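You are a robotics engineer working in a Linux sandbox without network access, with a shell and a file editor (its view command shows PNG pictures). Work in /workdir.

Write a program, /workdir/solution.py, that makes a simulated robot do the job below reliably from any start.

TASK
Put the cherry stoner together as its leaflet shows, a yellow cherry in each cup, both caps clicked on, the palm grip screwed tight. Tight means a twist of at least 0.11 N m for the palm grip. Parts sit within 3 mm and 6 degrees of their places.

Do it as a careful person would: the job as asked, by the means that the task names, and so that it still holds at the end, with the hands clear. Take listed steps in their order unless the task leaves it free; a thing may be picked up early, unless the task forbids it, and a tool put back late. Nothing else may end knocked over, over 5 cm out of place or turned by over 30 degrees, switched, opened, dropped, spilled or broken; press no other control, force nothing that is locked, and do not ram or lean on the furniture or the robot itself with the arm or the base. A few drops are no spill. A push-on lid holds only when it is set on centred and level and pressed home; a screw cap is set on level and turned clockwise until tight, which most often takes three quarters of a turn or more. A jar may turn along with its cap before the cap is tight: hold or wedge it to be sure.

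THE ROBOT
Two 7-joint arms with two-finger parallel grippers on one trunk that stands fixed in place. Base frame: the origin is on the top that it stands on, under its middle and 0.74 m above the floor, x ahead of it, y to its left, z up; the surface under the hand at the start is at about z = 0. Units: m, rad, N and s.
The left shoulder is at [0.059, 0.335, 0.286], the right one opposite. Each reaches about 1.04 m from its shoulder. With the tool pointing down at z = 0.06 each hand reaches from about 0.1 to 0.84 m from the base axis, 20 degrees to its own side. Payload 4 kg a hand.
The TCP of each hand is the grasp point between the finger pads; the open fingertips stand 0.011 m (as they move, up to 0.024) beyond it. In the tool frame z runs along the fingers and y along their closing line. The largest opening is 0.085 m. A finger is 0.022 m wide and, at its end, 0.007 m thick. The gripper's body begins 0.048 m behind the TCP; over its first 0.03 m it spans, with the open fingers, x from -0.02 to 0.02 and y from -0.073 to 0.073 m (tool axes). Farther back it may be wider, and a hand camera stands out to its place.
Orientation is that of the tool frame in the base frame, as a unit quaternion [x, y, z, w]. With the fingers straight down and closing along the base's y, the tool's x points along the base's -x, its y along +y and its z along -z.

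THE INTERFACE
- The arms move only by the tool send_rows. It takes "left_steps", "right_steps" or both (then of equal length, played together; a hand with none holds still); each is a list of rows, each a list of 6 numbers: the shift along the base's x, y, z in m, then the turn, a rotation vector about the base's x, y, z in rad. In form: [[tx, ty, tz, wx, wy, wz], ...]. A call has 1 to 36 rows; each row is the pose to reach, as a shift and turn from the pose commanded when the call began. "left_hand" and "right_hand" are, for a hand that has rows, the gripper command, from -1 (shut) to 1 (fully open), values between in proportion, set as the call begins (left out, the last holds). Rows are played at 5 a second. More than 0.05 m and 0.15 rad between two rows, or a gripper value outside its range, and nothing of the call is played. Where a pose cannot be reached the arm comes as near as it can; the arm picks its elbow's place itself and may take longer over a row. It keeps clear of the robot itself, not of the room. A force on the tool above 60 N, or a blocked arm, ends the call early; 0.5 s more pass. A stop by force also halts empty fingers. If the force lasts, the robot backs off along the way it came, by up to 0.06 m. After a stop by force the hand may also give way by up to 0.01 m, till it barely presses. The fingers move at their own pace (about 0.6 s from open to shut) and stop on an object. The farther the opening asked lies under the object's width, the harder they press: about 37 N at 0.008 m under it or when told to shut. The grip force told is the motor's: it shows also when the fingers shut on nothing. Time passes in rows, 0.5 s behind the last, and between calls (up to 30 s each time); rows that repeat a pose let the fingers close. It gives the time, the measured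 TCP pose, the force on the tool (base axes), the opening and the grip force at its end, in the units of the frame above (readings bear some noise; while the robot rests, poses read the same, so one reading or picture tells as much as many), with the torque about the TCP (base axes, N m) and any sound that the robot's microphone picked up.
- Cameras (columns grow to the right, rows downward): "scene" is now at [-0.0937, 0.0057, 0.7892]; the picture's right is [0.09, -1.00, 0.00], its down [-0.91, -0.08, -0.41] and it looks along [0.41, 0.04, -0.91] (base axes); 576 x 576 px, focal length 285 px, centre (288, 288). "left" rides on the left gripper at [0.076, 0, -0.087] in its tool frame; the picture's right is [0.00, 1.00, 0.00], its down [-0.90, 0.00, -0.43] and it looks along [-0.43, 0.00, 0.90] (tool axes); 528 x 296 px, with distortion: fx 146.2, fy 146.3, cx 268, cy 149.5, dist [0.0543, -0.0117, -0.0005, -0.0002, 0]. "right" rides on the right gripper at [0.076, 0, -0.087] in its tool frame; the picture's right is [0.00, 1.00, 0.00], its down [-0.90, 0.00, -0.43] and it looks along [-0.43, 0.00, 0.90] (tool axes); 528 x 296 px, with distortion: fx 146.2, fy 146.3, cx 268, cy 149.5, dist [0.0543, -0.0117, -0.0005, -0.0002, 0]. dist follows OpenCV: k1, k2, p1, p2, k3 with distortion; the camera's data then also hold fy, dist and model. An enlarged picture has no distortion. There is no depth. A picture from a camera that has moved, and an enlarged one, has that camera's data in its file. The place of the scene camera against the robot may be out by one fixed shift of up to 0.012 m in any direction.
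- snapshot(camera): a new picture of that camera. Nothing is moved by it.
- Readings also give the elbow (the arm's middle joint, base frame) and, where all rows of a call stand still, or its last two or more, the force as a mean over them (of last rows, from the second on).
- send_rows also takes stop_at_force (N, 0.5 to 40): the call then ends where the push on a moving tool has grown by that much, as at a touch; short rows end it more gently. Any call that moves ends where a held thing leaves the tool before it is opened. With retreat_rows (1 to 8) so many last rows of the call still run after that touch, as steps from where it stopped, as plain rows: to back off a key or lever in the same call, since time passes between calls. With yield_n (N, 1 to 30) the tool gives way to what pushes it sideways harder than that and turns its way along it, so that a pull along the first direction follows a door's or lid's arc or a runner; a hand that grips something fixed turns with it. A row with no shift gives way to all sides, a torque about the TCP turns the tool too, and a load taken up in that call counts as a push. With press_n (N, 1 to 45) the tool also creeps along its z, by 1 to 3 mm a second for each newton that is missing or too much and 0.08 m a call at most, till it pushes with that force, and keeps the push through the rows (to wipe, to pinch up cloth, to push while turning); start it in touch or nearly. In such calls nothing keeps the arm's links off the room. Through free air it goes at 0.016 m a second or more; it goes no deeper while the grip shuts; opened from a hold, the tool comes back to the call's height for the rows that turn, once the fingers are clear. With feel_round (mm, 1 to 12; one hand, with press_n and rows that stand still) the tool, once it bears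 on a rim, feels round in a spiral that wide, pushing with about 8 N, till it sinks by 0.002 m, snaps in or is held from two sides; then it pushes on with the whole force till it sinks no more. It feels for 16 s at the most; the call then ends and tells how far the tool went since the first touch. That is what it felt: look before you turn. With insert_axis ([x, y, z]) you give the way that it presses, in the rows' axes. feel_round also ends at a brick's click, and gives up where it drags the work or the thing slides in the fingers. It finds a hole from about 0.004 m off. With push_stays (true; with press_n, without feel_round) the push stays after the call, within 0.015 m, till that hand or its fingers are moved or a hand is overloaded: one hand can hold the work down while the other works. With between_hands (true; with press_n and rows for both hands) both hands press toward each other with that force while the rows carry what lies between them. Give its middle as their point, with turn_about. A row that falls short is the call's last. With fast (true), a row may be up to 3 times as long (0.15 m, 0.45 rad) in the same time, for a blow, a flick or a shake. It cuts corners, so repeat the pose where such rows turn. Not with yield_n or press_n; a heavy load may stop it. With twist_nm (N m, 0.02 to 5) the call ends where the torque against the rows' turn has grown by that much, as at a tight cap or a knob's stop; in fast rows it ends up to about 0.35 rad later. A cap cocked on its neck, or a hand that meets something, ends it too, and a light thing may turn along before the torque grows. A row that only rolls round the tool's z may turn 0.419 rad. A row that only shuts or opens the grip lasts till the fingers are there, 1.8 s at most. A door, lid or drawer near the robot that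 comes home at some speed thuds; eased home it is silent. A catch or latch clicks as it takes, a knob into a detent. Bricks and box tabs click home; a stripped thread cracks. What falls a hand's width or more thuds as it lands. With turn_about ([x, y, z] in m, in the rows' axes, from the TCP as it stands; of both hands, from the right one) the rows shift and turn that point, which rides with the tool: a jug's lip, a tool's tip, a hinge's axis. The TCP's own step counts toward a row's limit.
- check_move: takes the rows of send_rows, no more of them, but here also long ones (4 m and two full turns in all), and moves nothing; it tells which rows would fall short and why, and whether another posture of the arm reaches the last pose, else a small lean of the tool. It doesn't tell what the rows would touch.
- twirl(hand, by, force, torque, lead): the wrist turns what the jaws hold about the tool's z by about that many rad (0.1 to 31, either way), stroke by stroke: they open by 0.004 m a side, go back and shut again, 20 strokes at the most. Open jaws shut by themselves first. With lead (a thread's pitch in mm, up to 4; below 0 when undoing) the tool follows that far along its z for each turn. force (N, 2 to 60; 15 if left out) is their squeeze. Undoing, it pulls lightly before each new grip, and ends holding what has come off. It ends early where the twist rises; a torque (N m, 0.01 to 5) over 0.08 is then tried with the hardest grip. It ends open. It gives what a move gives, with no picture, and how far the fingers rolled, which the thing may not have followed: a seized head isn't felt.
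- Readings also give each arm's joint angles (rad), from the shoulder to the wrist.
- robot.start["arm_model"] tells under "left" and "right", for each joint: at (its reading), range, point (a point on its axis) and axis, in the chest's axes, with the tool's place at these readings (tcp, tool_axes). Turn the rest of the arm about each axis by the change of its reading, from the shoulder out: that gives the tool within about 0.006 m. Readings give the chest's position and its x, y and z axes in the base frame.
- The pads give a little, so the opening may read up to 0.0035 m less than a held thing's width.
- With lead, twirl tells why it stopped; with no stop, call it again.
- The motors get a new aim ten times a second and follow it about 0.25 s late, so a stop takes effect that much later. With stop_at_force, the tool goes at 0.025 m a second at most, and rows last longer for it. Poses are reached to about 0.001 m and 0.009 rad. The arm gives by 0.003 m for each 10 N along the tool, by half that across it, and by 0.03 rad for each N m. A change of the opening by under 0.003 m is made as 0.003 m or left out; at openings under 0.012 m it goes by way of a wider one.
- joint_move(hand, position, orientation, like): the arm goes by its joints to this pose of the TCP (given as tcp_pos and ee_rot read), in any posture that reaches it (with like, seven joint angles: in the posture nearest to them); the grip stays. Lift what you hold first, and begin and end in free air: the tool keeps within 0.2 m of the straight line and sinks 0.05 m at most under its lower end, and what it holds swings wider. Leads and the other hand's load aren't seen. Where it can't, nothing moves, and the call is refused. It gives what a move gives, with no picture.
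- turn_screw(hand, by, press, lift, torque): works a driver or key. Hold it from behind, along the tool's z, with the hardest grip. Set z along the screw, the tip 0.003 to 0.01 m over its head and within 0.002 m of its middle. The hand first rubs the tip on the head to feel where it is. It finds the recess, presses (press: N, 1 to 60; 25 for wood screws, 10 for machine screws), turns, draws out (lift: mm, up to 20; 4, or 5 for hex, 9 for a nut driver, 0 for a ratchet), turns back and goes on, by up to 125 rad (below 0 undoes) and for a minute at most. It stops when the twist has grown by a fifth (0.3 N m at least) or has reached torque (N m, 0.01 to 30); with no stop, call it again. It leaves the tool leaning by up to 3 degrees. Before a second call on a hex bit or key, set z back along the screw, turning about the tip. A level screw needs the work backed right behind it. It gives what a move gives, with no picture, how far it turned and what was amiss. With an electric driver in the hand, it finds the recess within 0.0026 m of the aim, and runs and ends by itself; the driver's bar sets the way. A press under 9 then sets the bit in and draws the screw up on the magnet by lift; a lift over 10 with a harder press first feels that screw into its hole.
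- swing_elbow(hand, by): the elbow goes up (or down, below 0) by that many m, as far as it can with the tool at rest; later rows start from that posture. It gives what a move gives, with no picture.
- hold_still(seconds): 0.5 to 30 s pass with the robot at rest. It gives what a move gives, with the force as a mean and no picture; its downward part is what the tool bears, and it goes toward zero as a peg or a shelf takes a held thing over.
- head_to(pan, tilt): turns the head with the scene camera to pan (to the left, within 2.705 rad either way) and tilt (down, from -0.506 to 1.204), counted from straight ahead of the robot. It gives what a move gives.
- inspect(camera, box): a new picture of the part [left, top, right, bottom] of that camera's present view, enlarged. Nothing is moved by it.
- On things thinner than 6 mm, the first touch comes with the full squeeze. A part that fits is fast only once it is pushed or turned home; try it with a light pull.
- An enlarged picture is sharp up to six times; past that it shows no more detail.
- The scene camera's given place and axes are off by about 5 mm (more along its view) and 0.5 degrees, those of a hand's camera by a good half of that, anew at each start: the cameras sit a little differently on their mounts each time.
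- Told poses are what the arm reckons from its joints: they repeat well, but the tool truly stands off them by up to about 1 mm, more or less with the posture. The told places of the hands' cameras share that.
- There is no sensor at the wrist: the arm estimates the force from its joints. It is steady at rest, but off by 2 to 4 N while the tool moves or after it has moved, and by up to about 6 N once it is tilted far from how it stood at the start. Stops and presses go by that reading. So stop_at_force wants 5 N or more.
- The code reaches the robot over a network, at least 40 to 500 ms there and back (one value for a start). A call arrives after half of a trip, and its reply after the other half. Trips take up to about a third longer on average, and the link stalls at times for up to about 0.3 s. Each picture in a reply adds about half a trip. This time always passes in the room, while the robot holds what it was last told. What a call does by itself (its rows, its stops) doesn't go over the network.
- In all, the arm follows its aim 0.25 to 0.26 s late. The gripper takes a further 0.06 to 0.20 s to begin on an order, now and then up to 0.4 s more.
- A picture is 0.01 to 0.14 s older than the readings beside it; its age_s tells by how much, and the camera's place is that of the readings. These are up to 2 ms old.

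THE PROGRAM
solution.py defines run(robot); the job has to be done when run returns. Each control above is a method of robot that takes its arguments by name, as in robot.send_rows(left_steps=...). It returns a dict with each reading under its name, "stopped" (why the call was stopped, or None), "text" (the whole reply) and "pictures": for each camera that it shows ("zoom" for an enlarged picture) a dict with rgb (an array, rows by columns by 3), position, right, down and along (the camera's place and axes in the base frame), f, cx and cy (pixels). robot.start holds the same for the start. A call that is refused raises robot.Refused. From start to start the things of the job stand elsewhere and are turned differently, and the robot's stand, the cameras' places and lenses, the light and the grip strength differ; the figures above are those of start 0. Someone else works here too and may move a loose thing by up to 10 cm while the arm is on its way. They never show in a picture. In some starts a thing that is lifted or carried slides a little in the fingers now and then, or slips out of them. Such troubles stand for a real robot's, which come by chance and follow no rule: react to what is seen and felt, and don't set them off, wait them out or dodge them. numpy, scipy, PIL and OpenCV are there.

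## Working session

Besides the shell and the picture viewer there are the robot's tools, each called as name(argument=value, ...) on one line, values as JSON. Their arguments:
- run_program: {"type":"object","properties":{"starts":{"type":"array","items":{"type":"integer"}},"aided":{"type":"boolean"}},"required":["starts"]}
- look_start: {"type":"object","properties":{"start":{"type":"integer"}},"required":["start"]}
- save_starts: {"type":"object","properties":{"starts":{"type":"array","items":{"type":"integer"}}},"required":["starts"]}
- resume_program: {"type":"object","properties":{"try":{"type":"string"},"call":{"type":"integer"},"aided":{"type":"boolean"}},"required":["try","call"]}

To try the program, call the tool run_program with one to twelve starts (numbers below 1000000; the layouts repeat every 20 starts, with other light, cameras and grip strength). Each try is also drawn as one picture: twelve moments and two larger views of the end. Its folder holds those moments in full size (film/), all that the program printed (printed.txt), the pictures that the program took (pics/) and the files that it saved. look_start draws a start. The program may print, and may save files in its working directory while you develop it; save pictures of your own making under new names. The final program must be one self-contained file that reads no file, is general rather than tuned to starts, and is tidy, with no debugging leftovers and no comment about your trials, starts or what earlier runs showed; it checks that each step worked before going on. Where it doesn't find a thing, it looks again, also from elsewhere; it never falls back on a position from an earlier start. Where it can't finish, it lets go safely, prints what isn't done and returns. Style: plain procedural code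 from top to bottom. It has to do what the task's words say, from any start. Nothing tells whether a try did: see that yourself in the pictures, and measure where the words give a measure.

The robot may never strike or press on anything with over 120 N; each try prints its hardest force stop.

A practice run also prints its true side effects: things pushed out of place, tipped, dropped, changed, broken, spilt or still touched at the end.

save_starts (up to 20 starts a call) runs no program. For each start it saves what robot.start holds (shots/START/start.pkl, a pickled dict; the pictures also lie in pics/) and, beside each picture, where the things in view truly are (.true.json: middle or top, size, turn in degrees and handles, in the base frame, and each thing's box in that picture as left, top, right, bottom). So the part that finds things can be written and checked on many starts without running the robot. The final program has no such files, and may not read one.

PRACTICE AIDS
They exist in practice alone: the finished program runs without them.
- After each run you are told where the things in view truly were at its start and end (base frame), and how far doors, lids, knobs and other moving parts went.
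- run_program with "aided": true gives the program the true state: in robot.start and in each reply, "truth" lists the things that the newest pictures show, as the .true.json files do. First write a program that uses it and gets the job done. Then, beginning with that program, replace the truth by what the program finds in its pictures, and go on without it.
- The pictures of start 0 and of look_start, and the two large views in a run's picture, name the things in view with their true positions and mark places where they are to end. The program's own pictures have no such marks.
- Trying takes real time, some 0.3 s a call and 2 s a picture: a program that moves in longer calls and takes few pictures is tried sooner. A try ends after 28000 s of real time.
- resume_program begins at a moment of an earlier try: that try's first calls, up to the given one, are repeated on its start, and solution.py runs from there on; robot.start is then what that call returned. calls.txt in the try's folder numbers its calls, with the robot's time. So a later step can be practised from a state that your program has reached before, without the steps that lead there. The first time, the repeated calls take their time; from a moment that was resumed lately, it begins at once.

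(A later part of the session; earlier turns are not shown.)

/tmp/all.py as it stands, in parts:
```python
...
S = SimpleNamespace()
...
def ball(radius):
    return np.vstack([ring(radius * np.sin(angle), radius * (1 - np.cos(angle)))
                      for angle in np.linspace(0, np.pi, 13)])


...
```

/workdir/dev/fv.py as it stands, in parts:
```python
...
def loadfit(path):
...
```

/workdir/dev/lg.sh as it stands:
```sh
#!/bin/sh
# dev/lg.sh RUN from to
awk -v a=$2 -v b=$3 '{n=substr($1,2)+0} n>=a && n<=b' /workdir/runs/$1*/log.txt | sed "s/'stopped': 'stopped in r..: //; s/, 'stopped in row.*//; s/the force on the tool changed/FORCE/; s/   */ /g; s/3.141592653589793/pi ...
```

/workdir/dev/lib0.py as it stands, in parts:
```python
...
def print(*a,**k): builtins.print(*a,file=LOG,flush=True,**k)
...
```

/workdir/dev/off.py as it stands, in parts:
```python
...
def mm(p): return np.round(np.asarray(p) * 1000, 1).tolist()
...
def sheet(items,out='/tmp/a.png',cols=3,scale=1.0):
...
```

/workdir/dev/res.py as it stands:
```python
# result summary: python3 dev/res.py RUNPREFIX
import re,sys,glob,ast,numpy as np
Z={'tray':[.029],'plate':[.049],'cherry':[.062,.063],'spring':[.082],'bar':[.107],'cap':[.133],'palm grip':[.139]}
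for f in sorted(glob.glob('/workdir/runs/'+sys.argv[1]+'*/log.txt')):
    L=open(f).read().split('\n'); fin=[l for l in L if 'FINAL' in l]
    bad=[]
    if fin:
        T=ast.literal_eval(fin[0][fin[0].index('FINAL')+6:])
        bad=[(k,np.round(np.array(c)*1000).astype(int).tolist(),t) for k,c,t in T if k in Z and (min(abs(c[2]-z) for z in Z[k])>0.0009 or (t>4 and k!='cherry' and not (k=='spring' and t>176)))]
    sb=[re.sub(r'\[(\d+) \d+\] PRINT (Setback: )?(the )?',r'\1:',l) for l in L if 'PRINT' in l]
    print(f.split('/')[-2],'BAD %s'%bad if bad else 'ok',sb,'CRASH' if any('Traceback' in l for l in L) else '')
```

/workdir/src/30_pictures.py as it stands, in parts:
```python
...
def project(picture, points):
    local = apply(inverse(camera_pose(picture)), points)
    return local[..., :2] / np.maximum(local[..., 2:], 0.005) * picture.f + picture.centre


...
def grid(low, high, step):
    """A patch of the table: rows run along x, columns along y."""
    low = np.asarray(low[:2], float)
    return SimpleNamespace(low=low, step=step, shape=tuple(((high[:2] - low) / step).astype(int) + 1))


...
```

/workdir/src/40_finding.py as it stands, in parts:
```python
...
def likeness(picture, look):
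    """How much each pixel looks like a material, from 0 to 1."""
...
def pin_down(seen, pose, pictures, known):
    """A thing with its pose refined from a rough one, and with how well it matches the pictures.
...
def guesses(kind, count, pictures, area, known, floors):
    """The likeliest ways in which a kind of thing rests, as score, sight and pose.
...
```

run_program(starts=[109,110,111,112,115,116,117,120,124,158,159,121], aided=true)

```text
start 109: the program ran to its end; ended at 786 s after 410 calls; force stops 0; side effects: none; picture: runs/035_start109/film.png
truly, at the start (base frame, m): stone tray middle [0.488, 0.385, 0.012], turned -133.0 degrees; cup plate middle [0.17, -0.001, 0.005], turned 91.0 degrees; yellow cherry middle [0.277, 0.433, 0.012], turned 172.0 degrees; yellow cherry middle [0.05, 0.233, 0.012], turned 55.0 degrees; yellow cherry middle [0.332, 0.479, 0.012], turned -149.0 degrees; yellow cherry middle [0.147, 0.338, 0.012], turned -75.0 degrees; yellow cherry middle [0.251, 0.214, 0.012], turned -87.0 degrees; yellow cherry middle [0.168, 0.281, 0.012], turned 12.0 degrees; return spring middle [0.477, -0.149, 0.028], turned 171.0 degrees; return spring middle [0.43, -0.052, 0.028], turned 170.0 degrees; punch bar middle [0.456, 0.137, 0.037], turned -87.0 degrees; post cap middle [0.275, -0.111, 0.01], turned 85.0 degrees; post cap middle [0.256, -0.292, 0.01], turned 13.0 degrees; palm grip middle [0.157, -0.224, 0.017], turned 110.0 degrees; cherry stoner leaflet middle [0.623, 0.017, 0.133], turned -96.0 degrees; spring holder middle [0.428, -0.17, 0.016], turned -90.0 degrees
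truly, at the end (base frame, m): stone tray middle [0.357, 0.08, 0.029], turned -90.0 degrees; cup plate middle [0.357, 0.08, 0.049], turned 90.0 degrees; yellow cherry middle [0.357, 0.096, 0.063], turned 13.0 degrees; yellow cherry middle [0.358, 0.128, 0.063], turned -174.0 degrees; yellow cherry middle [0.357, 0.032, 0.063], turned 56.0 degrees; yellow cherry middle [0.358, 0.16, 0.063], turned -159.0 degrees; yellow cherry middle [0.357, 0.0, 0.063], turned 168.0 degrees; yellow cherry middle [0.357, 0.064, 0.063], turned 134.0 degrees; return spring middle [0.358, -0.036, 0.082], turned -9.0 degrees; return spring middle [0.358, 0.196, 0.082], turned -131.0 degrees; punch bar middle [0.358, 0.08, 0.107], turned -90.0 degrees; post cap middle [0.358, -0.036, 0.133], turned 70.0 degrees; post cap middle [0.358, 0.196, 0.133], turned -165.0 degrees; palm grip middle [0.358, 0.08, 0.139], turned 81.0 degrees; planter tank middle [0.433, -0.66, 0.034], turned -90.0 degrees; herb planter leaflet middle [0.647, -0.66, 0.133], turned -90.0 degrees
Setback: there is no clear way for the hand.

start 110: the program ran to its end; ended at 955 s after 539 calls; force stops 0; side effects: none; picture: runs/035_start110/film.png
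truly, at the start (base frame, m): stone tray middle [0.442, 0.516, 0.012], turned -93.0 degrees; cup plate middle [0.262, 0.124, 0.005], turned -88.0 degrees; yellow cherry middle [0.31, 0.569, 0.012], turned -149.0 degrees; yellow cherry middle [0.144, 0.218, 0.012], turned 138.0 degrees; yellow cherry middle [0.504, 0.392, 0.012], turned 56.0 degrees; yellow cherry middle [0.253, 0.141, 0.022], turned 52.0 degrees; return spring middle [0.281, -0.161, 0.028], turned -31.0 degrees; return spring middle [0.18, 0.011, 0.028], turned 55.0 degrees; punch bar middle [0.485, 0.141, 0.037], turned -101.0 degrees; post cap middle [0.515, -0.054, 0.01], turned 56.0 degrees; post cap middle [0.549, -0.111, 0.01], turned 127.0 degrees; palm grip middle [0.258, -0.103, 0.017], turned 39.0 degrees; cherry holder middle [0.318, 0.44, 0.007], turned -90.0 degrees; spring holder middle [0.428, -0.07, 0.016], turned -90.0 degrees; stoner base middle [0.358, 0.18, 0.068], turned -90.0 degrees; punch bar holder middle [0.485, 0.141, 0.023], turned -101.0 degrees
truly, at the end (base frame, m): stone tray middle [0.357, 0.18, 0.029], turned -90.0 degrees; cup plate middle [0.357, 0.18, 0.049], turned -90.0 degrees; yellow cherry middle [0.357, 0.26, 0.063], turned 36.0 degrees; yellow cherry middle [0.357, 0.164, 0.063], turned -145.0 degrees; yellow cherry middle [0.357, 0.196, 0.063], turned -147.0 degrees; yellow cherry middle [0.357, 0.1, 0.063], turned 116.0 degrees; yellow cherry middle [0.357, 0.132, 0.063], turned -6.0 degrees; yellow cherry middle [0.357, 0.228, 0.063], turned -139.0 degrees; return spring middle [0.357, 0.295, 0.082], turned 149.0 degrees; return spring middle [0.357, 0.063, 0.082], turned 25.0 degrees; punch bar middle [0.357, 0.179, 0.107], turned -90.0 degrees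; post cap middle [0.358, 0.296, 0.133], turned 1.0 degrees; post cap middle [0.358, 0.064, 0.133], turned -159.0 degrees; palm grip middle [0.357, 0.179, 0.139], turned -138.0 degrees; planter tank middle [0.433, -0.56, 0.034], turned -90.0 degrees; herb planter leaflet middle [0.654, -0.561, 0.133], turned -90.0 degrees
Setback: the cap has slipped.
Setback: there is no room for the cap.

start 111: the program ran to its end; ended at 1257 s after 576 calls; force stops 0; side effects: none; picture: runs/035_start111/film.png
truly, at the start (base frame, m): stone tray middle [0.613, 0.3, 0.012], turned -156.0 degrees; cup plate middle [0.269, -0.069, 0.005], turned -86.0 degrees; yellow cherry middle [0.278, 0.12, 0.012], turned 158.0 degrees; yellow cherry middle [0.122, 0.111, 0.012], turned -10.0 degrees; yellow cherry middle [0.239, 0.237, 0.012], turned -62.0 degrees; yellow cherry middle [0.148, 0.284, 0.012], turned 74.0 degrees; yellow cherry middle [0.445, 0.245, 0.012], turned -143.0 degrees; yellow cherry middle [0.143, 0.048, 0.012], turned 86.0 degrees; return spring middle [0.202, -0.069, 0.028], turned 48.0 degrees; return spring middle [0.256, -0.144, 0.038], turned -72.0 degrees; punch bar middle [0.485, -0.013, 0.037], turned -92.0 degrees; post cap middle [0.277, -0.242, 0.01], turned 159.0 degrees; post cap middle [0.156, -0.279, 0.01], turned -118.0 degrees; palm grip middle [0.282, -0.296, 0.017], turned -157.0 degrees; stoner base middle [0.358, -0.02, 0.068], turned -90.0 degrees; cherry holder middle [0.318, 0.24, 0.007], turned -90.0 degrees
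truly, at the end (base frame, m): stone tray middle [0.357, -0.021, 0.029], turned 90.0 degrees; cup plate middle [0.358, -0.02, 0.049], turned -90.0 degrees; yellow cherry middle [0.358, -0.004, 0.063], turned 41.0 degrees; yellow cherry middle [0.358, -0.036, 0.063], turned -113.0 degrees; yellow cherry middle [0.358, 0.028, 0.063], turned -180.0 degrees; yellow cherry middle [0.358, 0.06, 0.063], turned -155.0 degrees; yellow cherry middle [0.358, -0.1, 0.063], turned -56.0 degrees; yellow cherry middle [0.358, -0.068, 0.063], turned 175.0 degrees; return spring middle [0.358, 0.096, 0.082], turned 16.0 degrees; return spring middle [0.358, -0.136, 0.082], turned -104.0 degrees; punch bar middle [0.357, -0.02, 0.107], turned -90.0 degrees; post cap middle [0.358, 0.096, 0.133], turned 110.0 degrees; post cap middle [0.358, -0.136, 0.133], turned -125.0 degrees; palm grip middle [0.357, -0.02, 0.139], turned 23.0 degrees; blue chive pot middle [0.438, -0.535, 0.057], turned -90.0 degrees; yellow thyme pot middle [0.298, -0.53, 0.044], turned -90.0 degrees
Setback: the tray has slipped.
Setback: the tray has slipped.
Setback: the cap has slipped.

start 112: the program ran to its end; ended at 812 s after 376 calls; force stops 0; side effects: none; picture: runs/035_start112/film.png
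truly, at the start (base frame, m): stone tray middle [0.456, 0.28, 0.012], turned -87.0 degrees; cup plate middle [0.271, -0.026, 0.005], turned -87.0 degrees; yellow cherry middle [0.196, 0.262, 0.012], turned 92.0 degrees; yellow cherry middle [0.193, 0.02, 0.012], turned -143.0 degrees; yellow cherry middle [0.531, 0.271, 0.012], turned 82.0 degrees; yellow cherry middle [0.264, -0.045, 0.022], turned -94.0 degrees; yellow cherry middle [0.386, 0.352, 0.012], turned -73.0 degrees; yellow cherry middle [0.215, 0.211, 0.012], turned -81.0 degrees; return spring middle [0.249, -0.184, 0.028], turned -12.0 degrees; return spring middle [0.326, -0.354, 0.028], turned 98.0 degrees; punch bar middle [0.467, -0.008, 0.037], turned -85.0 degrees; post cap middle [0.257, -0.282, 0.01], turned 22.0 degrees; post cap middle [0.404, -0.182, 0.01], turned 24.0 degrees; palm grip middle [0.126, -0.077, 0.017], turned 135.0 degrees; spring holder middle [0.428, -0.27, 0.016], turned -90.0 degrees; cherry stoner leaflet middle [0.647, -0.02, 0.133], turned -90.0 degrees
truly, at the end (base frame, m): stone tray middle [0.358, -0.02, 0.029], turned -90.0 degrees; cup plate middle [0.357, -0.02, 0.049], turned -90.0 degrees; yellow cherry middle [0.357, 0.06, 0.063], turned -43.0 degrees; yellow cherry middle [0.357, -0.036, 0.063], turned 65.0 degrees; yellow cherry middle [0.357, -0.1, 0.063], turned 141.0 degrees; yellow cherry middle [0.357, -0.068, 0.063], turned -21.0 degrees; yellow cherry middle [0.357, -0.004, 0.063], turned -70.0 degrees; yellow cherry middle [0.357, 0.028, 0.063], turned 24.0 degrees; return spring middle [0.357, -0.137, 0.082], turned 168.0 degrees; return spring middle [0.358, 0.095, 0.082], turned -49.0 degrees; punch bar middle [0.357, -0.02, 0.107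], turned -90.0 degrees; post cap middle [0.358, 0.096, 0.133], turned -158.0 degrees; post cap middle [0.358, -0.136, 0.133], turned 102.0 degrees; palm grip middle [0.357, -0.02, 0.139], turned 119.0 degrees; blue chive pot middle [0.438, -0.535, 0.057], turned -90.0 degrees; orange basil pot middle [0.388, -0.445, 0.046], turned -90.0 degrees

start 115: the program ran to its end; ended at 758 s after 428 calls; force stops 0; side effects: none; picture: runs/035_start115/film.png
truly, at the start (base frame, m): stone tray middle [0.435, 0.322, 0.012], turned 90.0 degrees; cup plate middle [0.214, -0.065, 0.005], turned -88.0 degrees; yellow cherry middle [0.206, -0.075, 0.022], turned 72.0 degrees; yellow cherry middle [0.177, 0.167, 0.012], turned 39.0 degrees; yellow cherry middle [0.355, 0.362, 0.012], turned -45.0 degrees; yellow cherry middle [0.124, 0.117, 0.012], turned -80.0 degrees; yellow cherry middle [0.103, 0.059, 0.012], turned -57.0 degrees; yellow cherry middle [0.194, 0.104, 0.012], turned -131.0 degrees; return spring middle [0.143, -0.16, 0.028], turned 134.0 degrees; return spring middle [0.423, -0.166, 0.04], turned -81.0 degrees; punch bar middle [0.442, 0.047, 0.037], turned -95.0 degrees; post cap middle [0.272, -0.145, 0.01], turned 44.0 degrees; post cap middle [0.453, -0.113, 0.01], turned -106.0 degrees; palm grip middle [0.131, -0.07, 0.017], turned -3.0 degrees; cherry stoner leaflet middle [0.601, 0.019, 0.133], turned -90.0 degrees; spring holder middle [0.433, -0.211, 0.016], turned -64.0 degrees
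truly, at the end (base frame, m): stone tray middle [0.307, 0.029, 0.029], turned 90.0 degrees; cup plate middle [0.307, 0.029, 0.049], turned -90.0 degrees; yellow cherry middle [0.307, -0.051, 0.063], turned -120.0 degrees; yellow cherry middle [0.307, 0.077, 0.063], turned -66.0 degrees; yellow cherry middle [0.307, 0.109, 0.063], turned 14.0 degrees; yellow cherry middle [0.307, 0.045, 0.063], turned 142.0 degrees; yellow cherry middle [0.307, -0.019, 0.063], turned 17.0 degrees; yellow cherry middle [0.307, 0.013, 0.063], turned 82.0 degrees; return spring middle [0.308, 0.146, 0.082], turned -14.0 degrees; return spring middle [0.307, -0.086, 0.082], turned -9.0 degrees; punch bar middle [0.307, 0.03, 0.107], turned -90.0 degrees; post cap middle [0.308, 0.146, 0.133], turned 179.0 degrees; post cap middle [0.308, -0.086, 0.133], turned -46.0 degrees; palm grip middle [0.307, 0.03, 0.139], turned -16.0 degrees; blue chive pot middle [0.388, -0.485, 0.057], turned -90.0 degrees; herb planter leaflet middle [0.597, -0.71, 0.133], turned -90.0 degrees
Setback: the spring has slipped.

start 116: the program ran to its end; ended at 1472 s after 1189 calls; force stops 0; side effects: none; picture: runs/035_start116/film.png
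truly, at the start (base frame, m): stone tray middle [0.462, 0.257, 0.012], turned -86.0 degrees; cup plate middle [0.224, -0.081, 0.005], turned -113.0 degrees; yellow cherry middle [0.141, 0.201, 0.012], turned -83.0 degrees; yellow cherry middle [0.311, 0.354, 0.012], turned 102.0 degrees; yellow cherry middle [0.505, 0.125, 0.012], turned -161.0 degrees; yellow cherry middle [0.225, 0.129, 0.012], turned -92.0 degrees; yellow cherry middle [0.218, 0.226, 0.012], turned 160.0 degrees; yellow cherry middle [0.552, 0.242, 0.012], turned 43.0 degrees; return spring middle [0.489, -0.325, 0.028], turned 169.0 degrees; return spring middle [0.386, -0.238, 0.028], turned -170.0 degrees; punch bar middle [0.165, -0.047, 0.017], turned 90.0 degrees; post cap middle [0.308, -0.25, 0.01], turned -99.0 degrees; post cap middle [0.432, -0.356, 0.01], turned -81.0 degrees; palm grip middle [0.177, -0.343, 0.017], turned -16.0 degrees; spring holder middle [0.428, -0.27, 0.016], turned -90.0 degrees; cherry holder middle [0.318, 0.24, 0.007], turned -90.0 degrees
truly, at the end (base frame, m): stone tray middle [0.358, -0.021, 0.029], turned -90.0 degrees; cup plate middle [0.357, -0.02, 0.049], turned -90.0 degrees; yellow cherry middle [0.357, -0.004, 0.063], turned 172.0 degrees; yellow cherry middle [0.311, 0.354, 0.012], turned 102.0 degrees; yellow cherry middle [0.357, -0.068, 0.063], turned -86.0 degrees; yellow cherry middle [0.357, -0.036, 0.063], turned 118.0 degrees; yellow cherry middle [0.357, 0.028, 0.063], turned 56.0 degrees; yellow cherry middle [0.357, -0.1, 0.063], turned 75.0 degrees; return spring middle [0.489, -0.325, 0.028], turned 169.0 degrees; return spring middle [0.386, -0.238, 0.028], turned -170.0 degrees; punch bar middle [0.128, 0.018, 0.012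], turned 89.0 degrees; post cap middle [0.308, -0.25, 0.01], turned -99.0 degrees; post cap middle [0.432, -0.356, 0.01], turned -81.0 degrees; palm grip middle [0.177, -0.343, 0.017], turned -16.0 degrees; blue chive pot middle [0.438, -0.535, 0.057], turned -90.0 degrees; orange basil pot middle [0.388, -0.445, 0.046], turned -90.0 degrees
Setback: the bar is not where it was.
Setback: no cherry can be found.
Setback: no cherry can be found.
Setback: no cherry can be found.
Setback: no cherry can be found.
Setback: no cherry can be found.
Setback: no cherry can be found.
Setback: no cherry can be found.
Setback: no cherry can be found.
Setback: no cherry can be found.
Setback: no cherry can be found.
Setback: no cherry can be found.

start 117: the program ran to its end; ended at 1160 s after 694 calls; force stops 0; side effects: none; picture: runs/035_start117/film.png
truly, at the start (base frame, m): stone tray middle [0.493, 0.276, 0.012], turned -86.0 degrees; cup plate middle [0.261, -0.096, 0.005], turned -90.0 degrees; yellow cherry middle [0.406, 0.218, 0.012], turned -9.0 degrees; yellow cherry middle [0.375, 0.344, 0.012], turned -162.0 degrees; yellow cherry middle [0.275, -0.101, 0.022], turned 104.0 degrees; yellow cherry middle [0.189, 0.353, 0.012], turned -47.0 degrees; yellow cherry middle [0.222, 0.155, 0.012], turned 174.0 degrees; yellow cherry middle [0.195, -0.054, 0.012], turned 137.0 degrees; return spring middle [0.518, -0.16, 0.028], turned 35.0 degrees; return spring middle [0.201, -0.294, 0.028], turned -116.0 degrees; punch bar middle [0.458, 0.015, 0.037], turned -81.0 degrees; post cap middle [0.267, -0.382, 0.01], turned 45.0 degrees; post cap middle [0.475, -0.145, 0.01], turned -180.0 degrees; palm grip middle [0.196, -0.139,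 0.017], turned -30.0 degrees; cherry stoner leaflet middle [0.646, -0.048, 0.133], turned -91.0 degrees; punch bar holder middle [0.458, 0.015, 0.023], turned -81.0 degrees
truly, at the end (base frame, m): stone tray middle [0.358, -0.021, 0.029], turned -90.0 degrees; cup plate middle [0.357, -0.02, 0.049], turned -90.0 degrees; yellow cherry middle [0.358, -0.068, 0.063], turned -52.0 degrees; yellow cherry middle [0.357, 0.028, 0.063], turned 93.0 degrees; yellow cherry middle [0.358, -0.1, 0.063], turned -14.0 degrees; yellow cherry middle [0.357, 0.06, 0.063], turned 74.0 degrees; yellow cherry middle [0.357, -0.004, 0.063], turned 25.0 degrees; yellow cherry middle [0.358, -0.036, 0.063], turned -119.0 degrees; return spring middle [0.358, 0.096, 0.082], turned -163.0 degrees; return spring middle [0.357, -0.135, 0.082], turned -86.0 degrees; punch bar middle [0.358, -0.019, 0.107], turned -90.0 degrees; post cap middle [0.358, -0.136, 0.133], turned 16.0 degrees; post cap middle [0.358, 0.096, 0.133], turned 120.0 degrees; palm grip middle [0.358, -0.019, 0.139], turned 142.0 degrees; blue chive pot middle [0.438, -0.535, 0.057], turned -90.0 degrees; orange basil pot middle [0.388, -0.445, 0.046], turned -90.0 degrees
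Setback: the tray is not where it was.
Setback: the tray has slipped.
Setback: the spring has slipped.
Setback: the spring is not where it was.
Setback: the palm grip has slipped.

start 120: the program ran to its end; ended at 784 s after 420 calls; force stops 0; side effects: none; picture: runs/035_start120/film.png
truly, at the start (base frame, m): stone tray middle [0.463, 0.284, 0.012], turned -103.0 degrees; cup plate middle [0.253, -0.02, 0.005], turned -90.0 degrees; yellow cherry middle [0.288, -0.007, 0.012], turned -93.0 degrees; yellow cherry middle [0.383, 0.297, 0.012], turned -138.0 degrees; yellow cherry middle [0.27, -0.06, 0.022], turned 40.0 degrees; yellow cherry middle [0.123, 0.23, 0.012], turned 119.0 degrees; yellow cherry middle [0.271, -0.134, 0.022], turned 75.0 degrees; yellow cherry middle [0.17, 0.094, 0.012], turned -156.0 degrees; return spring middle [0.283, -0.334, 0.028], turned -68.0 degrees; return spring middle [0.271, -0.173, 0.028], turned -133.0 degrees; punch bar middle [0.486, -0.016, 0.037], turned 84.0 degrees; post cap middle [0.142, -0.027, 0.01], turned -132.0 degrees; post cap middle [0.48, -0.299, 0.01], turned 25.0 degrees; palm grip middle [0.149, -0.148, 0.017], turned 62.0 degrees; cherry holder middle [0.318, 0.24, 0.007], turned -90.0 degrees; punch bar holder middle [0.49, 0.015, 0.023], turned -96.0 degrees
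truly, at the end (base frame, m): stone tray middle [0.358, -0.021, 0.029], turned -90.0 degrees; cup plate middle [0.358, -0.021, 0.049], turned -90.0 degrees; yellow cherry middle [0.358, -0.037, 0.063], turned 162.0 degrees; yellow cherry middle [0.358, 0.059, 0.063], turned 134.0 degrees; yellow cherry middle [0.358, -0.101, 0.063], turned 148.0 degrees; yellow cherry middle [0.358, 0.027, 0.063], turned -120.0 degrees; yellow cherry middle [0.358, -0.069, 0.063], turned 118.0 degrees; yellow cherry middle [0.358, -0.005, 0.063], turned 55.0 degrees; return spring middle [0.357, 0.095, 0.082], turned 36.0 degrees; return spring middle [0.358, -0.137, 0.082], turned 46.0 degrees; punch bar middle [0.358, -0.02, 0.107], turned 90.0 degrees; post cap middle [0.358, 0.096, 0.133], turned -131.0 degrees; post cap middle [0.358, -0.136, 0.133], turned 24.0 degrees; palm grip middle [0.358, -0.02, 0.139], turned 49.0 degrees; blue chive pot middle [0.438, -0.535, 0.057], turned -90.0 degrees; orange basil pot middle [0.388, -0.445, 0.046], turned -90.0 degrees

start 124: the program ran to its end; ended at 785 s after 377 calls; force stops 0; side effects: none; picture: runs/035_start124/film.png
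truly, at the start (base frame, m): stone tray middle [0.448, 0.245, 0.012], turned -90.0 degrees; cup plate middle [0.242, -0.026, 0.005], turned -90.0 degrees; yellow cherry middle [0.594, 0.227, 0.012], turned -143.0 degrees; yellow cherry middle [0.346, 0.383, 0.012], turned -139.0 degrees; yellow cherry middle [0.158, 0.126, 0.012], turned -48.0 degrees; yellow cherry middle [0.506, 0.139, 0.012], turned 41.0 degrees; yellow cherry middle [0.155, 0.357, 0.012], turned -159.0 degrees; yellow cherry middle [0.389, 0.313, 0.012], turned -50.0 degrees; return spring middle [0.495, -0.166, 0.028], turned 120.0 degrees; return spring middle [0.284, -0.308, 0.028], turned -42.0 degrees; punch bar middle [0.132, 0.083, 0.012], turned 104.0 degrees; post cap middle [0.186, -0.182, 0.01], turned -114.0 degrees; post cap middle [0.177, -0.118, 0.01], turned -174.0 degrees; palm grip middle [0.583, -0.362, 0.017], turned 114.0 degrees; stoner base middle [0.358, -0.02, 0.068], turned -90.0 degrees; punch bar holder middle [0.473, -0.02, 0.023], turned -90.0 degrees
truly, at the end (base frame, m): stone tray middle [0.357, -0.021, 0.029], turned -90.0 degrees; cup plate middle [0.358, -0.021, 0.049], turned -90.0 degrees; yellow cherry middle [0.357, -0.069, 0.063], turned 52.0 degrees; yellow cherry middle [0.358, -0.005, 0.063], turned -78.0 degrees; yellow cherry middle [0.358, 0.059, 0.063], turned -148.0 degrees; yellow cherry middle [0.357, -0.101, 0.063], turned 115.0 degrees; yellow cherry middle [0.358, 0.027, 0.063], turned 124.0 degrees; yellow cherry middle [0.358, -0.037, 0.063], turned -141.0 degrees; return spring middle [0.357, -0.137, 0.082], turned -165.0 degrees; return spring middle [0.358, 0.095, 0.082], turned 168.0 degrees; punch bar middle [0.357, -0.021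, 0.107], turned 90.0 degrees; post cap middle [0.358, 0.096, 0.133], turned -144.0 degrees; post cap middle [0.358, -0.136, 0.133], turned 51.0 degrees; palm grip middle [0.357, -0.021, 0.139], turned -155.0 degrees; blue chive pot middle [0.438, -0.535, 0.057], turned -90.0 degrees; yellow thyme pot middle [0.298, -0.53, 0.044], turned -90.0 degrees

start 158: the program ran to its end; ended at 826 s after 665 calls; force stops 0; side effects: none; picture: runs/035_start158/film.png
truly, at the start (base frame, m): stone tray middle [0.348, 0.245, 0.012], turned -90.0 degrees; cup plate middle [0.171, -0.102, 0.005], turned -92.0 degrees; yellow cherry middle [0.457, 0.232, 0.012], turned -103.0 degrees; yellow cherry middle [0.273, 0.138, 0.012], turned 3.0 degrees; yellow cherry middle [0.172, -0.011, 0.022], turned 38.0 degrees; yellow cherry middle [0.136, 0.109, 0.012], turned 147.0 degrees; yellow cherry middle [0.418, 0.151, 0.012], turned 179.0 degrees; yellow cherry middle [0.529, 0.266, 0.012], turned 83.0 degrees; return spring middle [0.18, -0.091, 0.038], turned -177.0 degrees; return spring middle [0.329, -0.14, 0.028], turned -70.0 degrees; punch bar middle [0.095, -0.114, 0.012], turned 87.0 degrees; post cap middle [0.394, -0.17, 0.01], turned 27.0 degrees; post cap middle [0.346, -0.181, 0.01], turned -30.0 degrees; palm grip middle [0.412, -0.396, 0.017], turned -129.0 degrees; cherry stoner leaflet middle [0.547, -0.02, 0.133], turned -90.0 degrees; punch bar holder middle [0.373, -0.02, 0.023], turned -90.0 degrees
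truly, at the end (base frame, m): stone tray middle [0.258, -0.02, 0.029], turned -90.0 degrees; cup plate middle [0.18, -0.043, 0.005], turned -91.0 degrees; yellow cherry middle [0.457, 0.232, 0.012], turned -103.0 degrees; yellow cherry middle [0.273, 0.138, 0.012], turned 3.0 degrees; yellow cherry middle [0.346, 0.159, 0.012], turned 39.0 degrees; yellow cherry middle [0.418, 0.151, 0.012], turned 179.0 degrees; yellow cherry middle [0.529, 0.266, 0.012], turned 83.0 degrees; return spring middle [0.377, 0.223, 0.028], turned 168.0 degrees; return spring middle [0.329, -0.14, 0.028], turned -70.0 degrees; punch bar middle [0.095, -0.114, 0.012], turned 87.0 degrees; post cap middle [0.394, -0.17, 0.01], turned 27.0 degrees; post cap middle [0.346, -0.181, 0.01], turned -30.0 degrees; palm grip middle [0.412, -0.396, 0.017], turned -129.0 degrees; blue chive pot middle [0.338, -0.535, 0.057], turned -90.0 degrees; herb planter leaflet middle [0.547, -0.76, 0.133], turned -90.0 degrees; orange basil pot middle [0.288, -0.445, 0.046], turned -90.0 degrees
Setback: the fingers met something on their way to the plate.
Setback: the plate could not be reached where it lay.
Setback: the plate could not be reached where it lay.
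Setback: the plate could not be reached where it lay.
Setback: the plate could not be reached where it lay.
Setback: the plate could not be reached where it lay.
Setback: the plate could not be reached where it lay.
Setback: the plate could not be reached where it lay.
Setback: the plate could not be reached where it lay.
Setback: the plate could not be reached where it lay.
Setback: the plate could not be reached where it lay.
Setback: the plate could not be reached where it lay.

start 159: the program ran to its end; ended at 850 s after 390 calls; force stops 0; side effects: none; picture: runs/035_start159/film.png
truly, at the start (base frame, m): stone tray middle [0.454, 0.341, 0.012], turned -89.0 degrees; cup plate middle [0.226, 0.013, 0.005], turned -106.0 degrees; yellow cherry middle [0.216, 0.353, 0.012], turned -28.0 degrees; yellow cherry middle [0.218, 0.235, 0.012], turned -3.0 degrees; yellow cherry middle [0.318, 0.452, 0.012], turned -56.0 degrees; yellow cherry middle [0.264, 0.222, 0.012], turned 86.0 degrees; yellow cherry middle [0.609, 0.329, 0.012], turned 138.0 degrees; yellow cherry middle [0.515, 0.258, 0.012], turned 150.0 degrees; return spring middle [0.333, -0.25, 0.028], turned 135.0 degrees; return spring middle [0.521, -0.132, 0.028], turned -133.0 degrees; punch bar middle [0.246, 0.04, 0.022], turned -72.0 degrees; post cap middle [0.567, -0.272, 0.01], turned -41.0 degrees; post cap middle [0.493, -0.244, 0.01], turned 109.0 degrees; palm grip middle [0.127, -0.075, 0.017], turned -99.0 degrees; stoner base middle [0.358, 0.08, 0.068], turned -90.0 degrees; spring holder middle [0.428, -0.17, 0.016], turned -90.0 degrees
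truly, at the end (base frame, m): stone tray middle [0.358, 0.08, 0.029], turned -90.0 degrees; cup plate middle [0.357, 0.08, 0.049], turned -90.0 degrees; yellow cherry middle [0.357, 0.16, 0.063], turned -129.0 degrees; yellow cherry middle [0.357, 0.096, 0.063], turned -141.0 degrees; yellow cherry middle [0.357, 0.128, 0.063], turned -10.0 degrees; yellow cherry middle [0.357, 0.064, 0.063], turned -53.0 degrees; yellow cherry middle [0.358, 0.032, 0.063], turned -57.0 degrees; yellow cherry middle [0.358, 0.0, 0.063], turned -119.0 degrees; return spring middle [0.358, 0.196, 0.082], turned -45.0 degrees; return spring middle [0.358, -0.037, 0.082], turned 76.0 degrees; punch bar middle [0.358, 0.08, 0.107], turned 90.0 degrees; post cap middle [0.358, -0.036, 0.133], turned 49.0 degrees; post cap middle [0.358, 0.196, 0.133], turned -161.0 degrees; palm grip middle [0.358, 0.08, 0.139], turned 82.0 degrees; planter tank middle [0.433, -0.66, 0.034], turned -90.0 degrees; herb planter leaflet middle [0.647, -0.66, 0.133], turned -90.0 degrees

start 121: the program ran to its end; ended at 936 s after 553 calls; force stops 0; side effects: none; picture: runs/035_start121/film.png
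truly, at the start (base frame, m): stone tray middle [0.398, 0.295, 0.012], turned -90.0 degrees; cup plate middle [0.19, 0.068, 0.005], turned 78.0 degrees; yellow cherry middle [0.492, 0.27, 0.012], turned -115.0 degrees; yellow cherry middle [0.039, 0.165, 0.012], turned 116.0 degrees; yellow cherry middle [0.134, 0.28, 0.012], turned 179.0 degrees; yellow cherry middle [0.183, 0.329, 0.012], turned -35.0 degrees; yellow cherry middle [0.343, 0.263, 0.012], turned 173.0 degrees; yellow cherry middle [0.201, 0.077, 0.022], turned -120.0 degrees; return spring middle [0.163, -0.099, 0.007], turned -12.0 degrees; return spring middle [0.333, -0.316, 0.028], turned 171.0 degrees; punch bar middle [0.415, 0.011, 0.037], turned -82.0 degrees; post cap middle [0.155, -0.183, 0.01], turned 62.0 degrees; post cap middle [0.159, -0.309, 0.01], turned 141.0 degrees; palm grip middle [0.212, -0.134, 0.017], turned -164.0 degrees; cherry stoner leaflet middle [0.578, -0.005, 0.133], turned -89.0 degrees; spring holder middle [0.378, -0.22, 0.016], turned -90.0 degrees
truly, at the end (base frame, m): stone tray middle [0.307, 0.03, 0.029], turned -90.0 degrees; cup plate middle [0.307, 0.03, 0.049], turned 90.0 degrees; yellow cherry middle [0.307, -0.018, 0.063], turned -70.0 degrees; yellow cherry middle [0.307, 0.014, 0.063], turned 12.0 degrees; yellow cherry middle [0.308, 0.11, 0.063], turned -58.0 degrees; yellow cherry middle [0.307, 0.078, 0.063], turned 68.0 degrees; yellow cherry middle [0.307, 0.046, 0.063], turned 68.0 degrees; yellow cherry middle [0.307, -0.05, 0.063], turned 136.0 degrees; return spring middle [0.308, 0.145, 0.082], turned 29.0 degrees; return spring middle [0.307, -0.087, 0.082], turned 111.0 degrees; punch bar middle [0.308, 0.03, 0.107], turned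 -90.0 degrees; post cap middle [0.308, -0.086, 0.133], turned 47.0 degrees; post cap middle [0.308, 0.146, 0.133], turned 97.0 degrees; palm grip middle [0.308, 0.03, 0.139], turned 18.0 degrees; blue chive pot middle [0.388, -0.485, 0.057], turned -90.0 degrees; herb planter leaflet middle [0.597, -0.71, 0.133], turned -90.0 degrees
Setback: the spring is not where it was.
Setback: the spring cannot be made out in the fingers.
```

```bash
cd /workdir && python3 dev/res.py 035 | cut -c1-200 | grep -v "116\|158"; grep -n "stock missing" runs/035_start116/log.txt | head -3 | cut -c1-900; ls runs/035_start116 | head -60 | tr '\n' ' '; cat dev/dump.py; cat dev/detall.sh; cat dev/v.py
```

```text
035_start109 ok ['184:there is no clear way for the hand.'] 
035_start110 ok ['337:cap has slipped.', '410:there is no room for the cap.'] 
035_start111 ok ['61:tray has slipped.', '126:tray has slipped.', '417:cap has slipped.'] 
035_start112 ok [] 
035_start115 ok ['237:spring has slipped.'] 
035_start117 ok ['58:tray is not where it was.', '121:tray has slipped.', '363:spring has slipped.', '441:spring is not where it was.', '608:palm grip has slipped.'] 
035_start120 ok [] 
035_start121 ok ['261:spring is not where it was.', '322:spring cannot be made out in the fingers.'] 
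035_start124 ok [] 
035_start159 ok [] 
20:[48 28] stock missing ['cherry'] mounted 0 32.3s clutter 70 wall 0.746 [('base', [356, -21, 0], 1.75), ('tray', [460, 258, 0], 1.67), ('plate', [223, -82, 0], 1.57), ('leaflet', [553, -23, 0], 1.27), ('bar', [135, -49, 17], 1.05), ('cherry holder', [316, 239, 0], 1.03), ('spring holder', [428, -271, 0], 1.17), ('bar holder', [472, -30, 0], 0.68), ('palm grip', [177, -344, 0], 1.42), ('cap', [431, -356, 0], 1.86), ('cap', [307, -250, 0], 1.66), ('cherry', [550, 242, 0], 1.74), ('cherry', [503, 125, 0], 1.65), ('cherry', [223, 128, 0], 1.22), ('cherry', [139, 200, 0], 1.16), ('cherry', [215, 225, 0], 0.98), ('spring', [489, -325, 0], 1.43), ('spring', [385, -239, 0], 1.4)]
34:[86 80] stock missing ['cherry'] mounted 0 43.6s clutter 95 wall 0.746 [('base', [356, -20, 0], 1.75), ('tray', [460, 258, 0], 1.74), ('plate', [223, -82, 0], 1.59), ('leaflet', [553, -22, 0], 1.23), ('bar', [135, -48, 16], 1.08), ('cherry holder', [316, 240, 0], 1.16), ('spring holder', [428, -270, 0], 1.26), ('bar holder', [472, -22, 0], 0.84), ('palm grip', [177, -344, 0], 1.42), ('cap', [431, -356, 0], 1.89), ('cap', [307, -250, 0], 1.75), ('cherry', [550, 242, 0], 1.77), ('cherry', [503, 125, 0], 1.7), ('cherry', [223, 128, 0], 1.22), ('cherry', [139, 200, 0], 1.22), ('cherry', [216, 225, 0], 1.0), ('spring', [385, -239, 0], 1.42), ('spring', [489, -325, 0], 1.41)]
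83:[169 189] stock missing ['cherry'] mounted 1 26.2s clutter 77 wall 0.746 [('base', [356, -21, 0], 1.75), ('plate', [223, -82, 0], 1.71), ('leaflet', [553, -23, 0], 1.28), ('bar', [99, 17, 12], 1.32), ('cherry holder', [316, 239, 0], 1.06), ('spring holder', [428, -270, 0], 1.14), ('bar holder', [472, -30, 0], 0.69), ('palm grip', [177, -344, 0], 1.42), ('cap', [431, -356, 0], 1.85), ('cap', [307, -250, 0], 1.61), ('cherry', [550, 242, 0], 1.74), ('cherry', [503, 125, 0], 1.65), ('cherry', [140, 200, 0], 1.18), ('cherry', [224, 128, 0], 1.16), ('cherry', [216, 225, 0], 0.98), ('spring', [489, -325, 0], 1.44), ('spring', [385, -239, 0], 1.39)]
calls.txt film film.png fit0086.pkl fit0089.pkl fit0093.pkl fit0096.pkl fit0102.pkl fit0103.pkl fit0107.pkl fit0113.pkl fit0116.pkl fit0119.pkl fit0169.pkl fit0207.pkl fit0210.pkl fit0214.pkl fit0217.pkl fit0223.pkl fit0224.pkl fit0228.pkl fit0232.pkl fit0238.pkl fit0241.pkl fit0243.pkl fit0245.pkl fit0250.pkl fit0256.pkl fit0258.pkl fit0260.pkl fit0262.pkl fit0266.pkl fit0273.pkl fit0276.pkl fit0278.pkl fit0280.pkl fit0284.pkl fit0291.pkl fit0293.pkl fit0295.pkl fit0297.pkl fit0301.pkl fit0308.pkl fit0311.pkl fit0313.pkl fit0315.pkl fit0320.pkl fit0326.pkl fit0376.pkl fit0414.pkl fit0462.pkl fit0500.pkl fit0548.pkl fit0586.pkl fit0634.pkl fit0672.pkl fit0720.pkl fit0758.pkl fit0806.pkl fit0844.pkl def experiment(robot):
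    global take_stock
    def take_stock(pictures, area, mounted):
        pickle.dump(dict(mount=S.mount, area=area, truth=robot.start.get('truth'), pictures=[dict(camera=p.camera, rgb=cv2.imencode('.png', p.rgb)[1], told=p.told, f=p.f, centre=p.centre, clear=np.packbits(p.clear), wood=p.wood) for p in pictures]), open('first.pkl', 'wb'))
        raise Stop()
    begin(robot); survey()
export OMP_NUM_THREADS=1; cd /workdir; (python3 dev/det.py 20 21 22 23 24 25 26 27 28 29 > /tmp/o1 & python3 dev/det.py 30 31 32 33 34 35 36 37 38 39 46 > /tmp/o2; wait); cat /tmp/o1 /tmp/o2
import sys
__name__='x'
exec(open('/workdir/dev/fv.py').read())
items=[]
for a in sys.argv[1:]:
    r,n=a.split(':'); d=loadfit('%s/fit%04d.pkl'%(glob.glob('runs/'+r+'*')[0],int(n)))
    items+=[('%s %s %.2f'%(a,d['kind'],d['match']),cv2.resize(im,(528,int(528*im.shape[0]/im.shape[1]))) if im.shape[0]<im.shape[1] else cv2.resize(im,(296,296))) for im in draw(d)]
sheet(items,cols=3)
```

```bash
cd /workdir && cat dev/fv.py | head -30; cat > /tmp/t.py <<'E'
__name__='x'
exec(open('/workdir/dev/fv.py').read())
d=loadfit('runs/035_start116/fit0086.pkl'); P=d['pictures']; print(d['kind'],len(P))
S.clutter=np.zeros((0,2))
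items=[]
for name,c in (('miss',(0.311,0.354)),('weak',(0.218,0.226))):
  for p in P:
    pts=ball(30)+[*c,-0.018]
    uv=project(p,[[*c,0.012]])[0]
    if 20<uv[0]<p.rgb.shape[1]-20 and 20<uv[1]<p.rgb.shape[0]-20 and p.clear[int(uv[1]),int(uv[0])] and len([i for i in items if i[0].startswith(name)])<12:
        r=int(0.03*p.f/np.linalg.norm(p.told[:3,3]-[*c,0]))
        crop=lambda im: cv2.resize(cv2.getRectSubPix(im,(2*r,2*r),tuple(map(float,uv))),(150,150))
        items+=[(name+p.camera,crop(p.rgb)),(name,crop(likeness(p,'fruit')))]
sheet(items,cols=8)
area=grid([0.27,0.31],np.array([0.35,0.39]),0.002)
for sc,seen,pose in guesses('cherry',4,P,area,[],None):
    t=pin_down(seen,pose,P,[]); print(round(sc,2),mm(pose[:3,3]),mm(t.pose[:3,3]),round(t.match,2))
E
python3 /tmp/t.py
```

```text
# view fit records: python3 dev/fv.py run n [n...]
exec(open('/workdir/dev/off.py').read())
def loadfit(path):
    d=pickle.load(open(path,'rb')); S.mount=d['mount']; pics=[]
    for q in d['pictures']:
        rgb=cv2.imdecode(q['rgb'],cv2.IMREAD_COLOR)
        p=SimpleNamespace(camera=q['camera'],rgb=rgb,told=q['told'],f=q['f'],centre=q['centre'],wood=q['wood'],look=None)
        p.clear=np.unpackbits(q['clear'])[:rgb.shape[0]*rgb.shape[1]].reshape(rgb.shape[:2])>0
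        red, green, blue = cv2.split(np.log(cv2.GaussianBlur(p.rgb.astype(np.float32), (0, 0), 0.8) + 12))
        p.tints=(np.dstack([green, red - green, green - blue])-p.wood).astype(np.float32); pics.append(p)
    d['pictures']=pics; return d
def draw(d,scale=1):
    out=[]; seen=SIGHTS[d['seen']]
    for p in d['pictures']:
        im=p.rgb.copy(); im[~p.clear]=im[~p.clear]*0.6+np.array([0,0,60])
        im=cv2.resize(im,None,fx=scale,fy=scale,interpolation=cv2.INTER_CUBIC)
        wire(p,[apply(d['after'],f) for f in seen.faces+seen.holes],(0,255,0),scale,im); out.append(im)
    return out
if __name__=='__main__':
    run=glob.glob('runs/'+sys.argv[1]+'*')[0]; items=[]
    for n in sys.argv[2:]:
        d=loadfit('%s/fit%04d.pkl'%(run,int(n)))
        items+=[('%s %s %.2f'%(n,d['kind'],d['match']),cv2.resize(im,(528,int(528*im.shape[0]/im.shape[1]))) if im.shape[0]<im.shape[1] else cv2.resize(im,(296,296))) for im in draw(d)]
    sheet(items,cols=3)
base 72
0.24 [310.0, 354.0, 0.0] [308.8, 354.6, 0.0] 0.51
```

View /tmp/a.png

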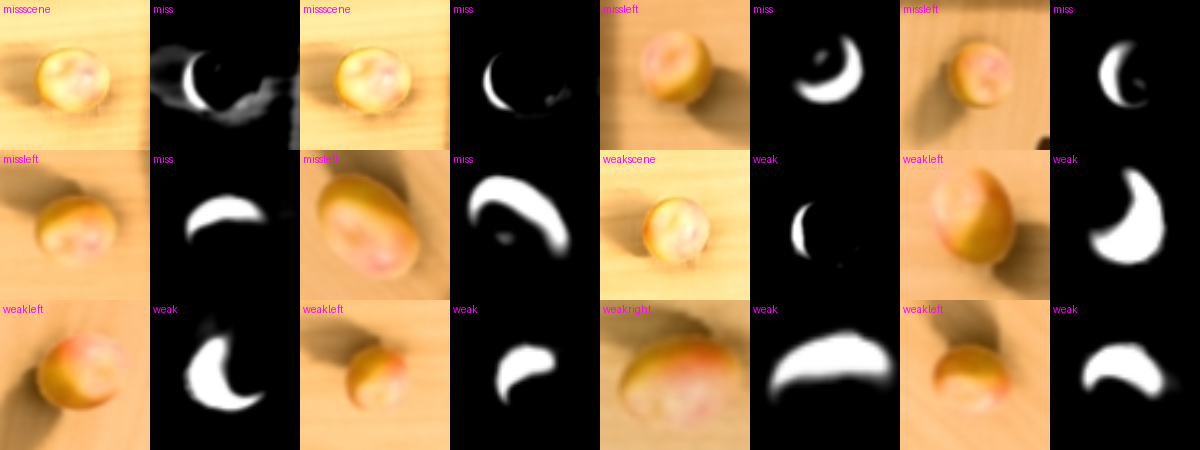

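```bash
cd /workdir && grep -n "PRINT" runs/035_start158/log.txt | head -3 | cut -c1-120; n=$(grep -n "fingers met" runs/035_start158/log.txt | cut -d: -f1); sed -n "$((n-8)),$((n+1))p" runs/035_start158/log.txt | cut -c1-170; grep "stock missing" runs/035_start158/log.txt | sed -n 2p | cut -c1-900; echo; sh dev/lg.sh 035_start109 172 190 170 | grep -v "hand=1.0"; ls runs/035_start158 | grep state | tr '\n' ' '
```

```text
87:[116 171] PRINT Setback: the fingers met something on their way to the plate.
128:[182 275] PRINT Setback: the plate could not be reached where it lay.
151:[232 314] PRINT Setback: the plate could not be reached where it lay.
[108 159] WORK plate [0.0, 0.0, 44.0]
[109 164]    rows left 16 hand=0.11 -> [257.6, -20.7, 184.2] gap 47.3 F [-0.1, 0.8, -1.6]  
[111 164]   confirm base match 0.94 moved [-1.1, 1.2, 0.0] turned [0.0, 0.0, 0.1] (2 pics to #68)
[111 164]  plan plate left cost 1.88 (0, 0, 0) gap 47.0 from [171.2, -102.4, -0.0] to [257.4, -20.6, 68.2]
[112 166]    rows left 8 hand=0.11 -> [167.5, -102.3, 99.7] gap 47.3 F [1.0, 0.8, -0.7]  
[113 167]    rows left 1 stop=8.0 -> [168.3, -102.7, 94.4] gap 47.3 F [0.3, 0.3, -0.8]  
[115 167]   confirm plate match 0.98 moved [-1.3, 1.0, 0.4] turned [0.0, -0.0, 0.1] (2 pics to #70)
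[116 171]    rows left 3 stop=8.0 -> [167.3, -101.0, 32.1] gap 47.3 F [-0.4, 0.6, 2.1]  {'stopped': 'stopped in r..: the force on the tool changed ', 'stopped in row 3 (l
[116 171] PRINT Setback: the fingers met something on their way to the plate.
[117 173]    rows left 2 stop=8.0 -> [166.7, -101.3, 82.0] gap 47.3 F [-0.2, 0.9, -1.3]  
[166 204] stock missing [] mounted 1 28.4s clutter 106 wall 0.646 [('base', [257, -20, 0], 1.74), ('plate', [179, -43, 0], 1.73), ('leaflet', [453, -19, 0], 1.09), ('bar', [68, -114, 12], 1.44), ('cherry holder', [216, 239, 0], 1.51), ('spring holder', [328, -270, 0], 1.38), ('bar holder', [372, -30, 0], 0.8), ('palm grip', [412, -395, 0], 1.65), ('cap', [394, -170, 0], 1.82), ('cap', [345, -181, 0], 1.8), ('cherry', [416, 150, 0], 1.82), ('cherry', [344, 158, 0], 1.8), ('cherry', [455, 232, 0], 1.79), ('cherry', [271, 137, 0], 1.71), ('cherry', [134, 108, 0], 1.67), ('cherry', [528, 266, 0], 1.55), ('spring', [375, 222, 0], 1.42), ('spring', [328, -140, 0], 1.25)]

[172 289] rows left 2 stop=15 -> [276.9, 468.1, 89.4] gap 22.1 F [-2.0, 1.7, -0.3] 
[173 295] rows left 28 -> [357.3, 95.8, 190.0] gap 22.1 F [0.2, -0.6, -0.1] 
[174 298] rows left 2 stop=8.0 -> [357.4, 96.3, 131.3] gap 22.1 F [0.2, -0.5, -1.4] 
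[174 298] load cherry match 
[176 298] confirm base match 0.97 moved [0.8, 1.4, 0.0] turned [0, 0.0, 0.1] (2 pics to #101)
[177 301] rows left 2 stop=8.0 -> [357.9, 97.4, 102.7] gap 22.1 F [0.8, -0.6, -1.1] 
[177 301] load cherry match 
[177 301] feel to [358.3, 97.8, 83.7]
[178 304] rows left 13 stop=6.0 -> [358.6, 98.0, 83.7] gap 22.1 F [-0.8, -1.0, -0.2] 
[179 305] rows left 1 stop=6 -> [358.1, 97.8, 82.6] gap 22.1 F [-0.8, -1.2, -0.1] 
[180 306] rows left 1 hand=-0.22 -> [358.1, 97.8, 82.6] gap 32.8 F [-0.7, -1.2, 0.0] 
[181 309] rows left 2 stop=8.0 -> [358.0, 97.8, 153.0] gap 32.8 F [-0.1, -0.8, -1.4] 
[183 309] in_place True cherry match 0.81 moved [0.4, 1.8, 0.7] turned [0, 0.0, 0] (2 pics to #103)
[183 309] WORK cherry [48.0, 0.0, 51.0]
[183 309] plan cherry right cost 1.33 (0, -24, 0) gap 42.0 from [47.9, 233.6, 0] to [357.2, 127.6, 80.5]
[184 315] PRINT Setback: there is no clear way for the hand.
state0048.pkl state0075.pkl state0092.pkl state0108.pkl state0166.pkl state0182.pkl state0232.pkl state0280.pkl state0328.pkl state0376.pkl state0424.pkl state0472.pkl state0520.pkl state0568.pkl state0616.pkl state0664.pkl 
```

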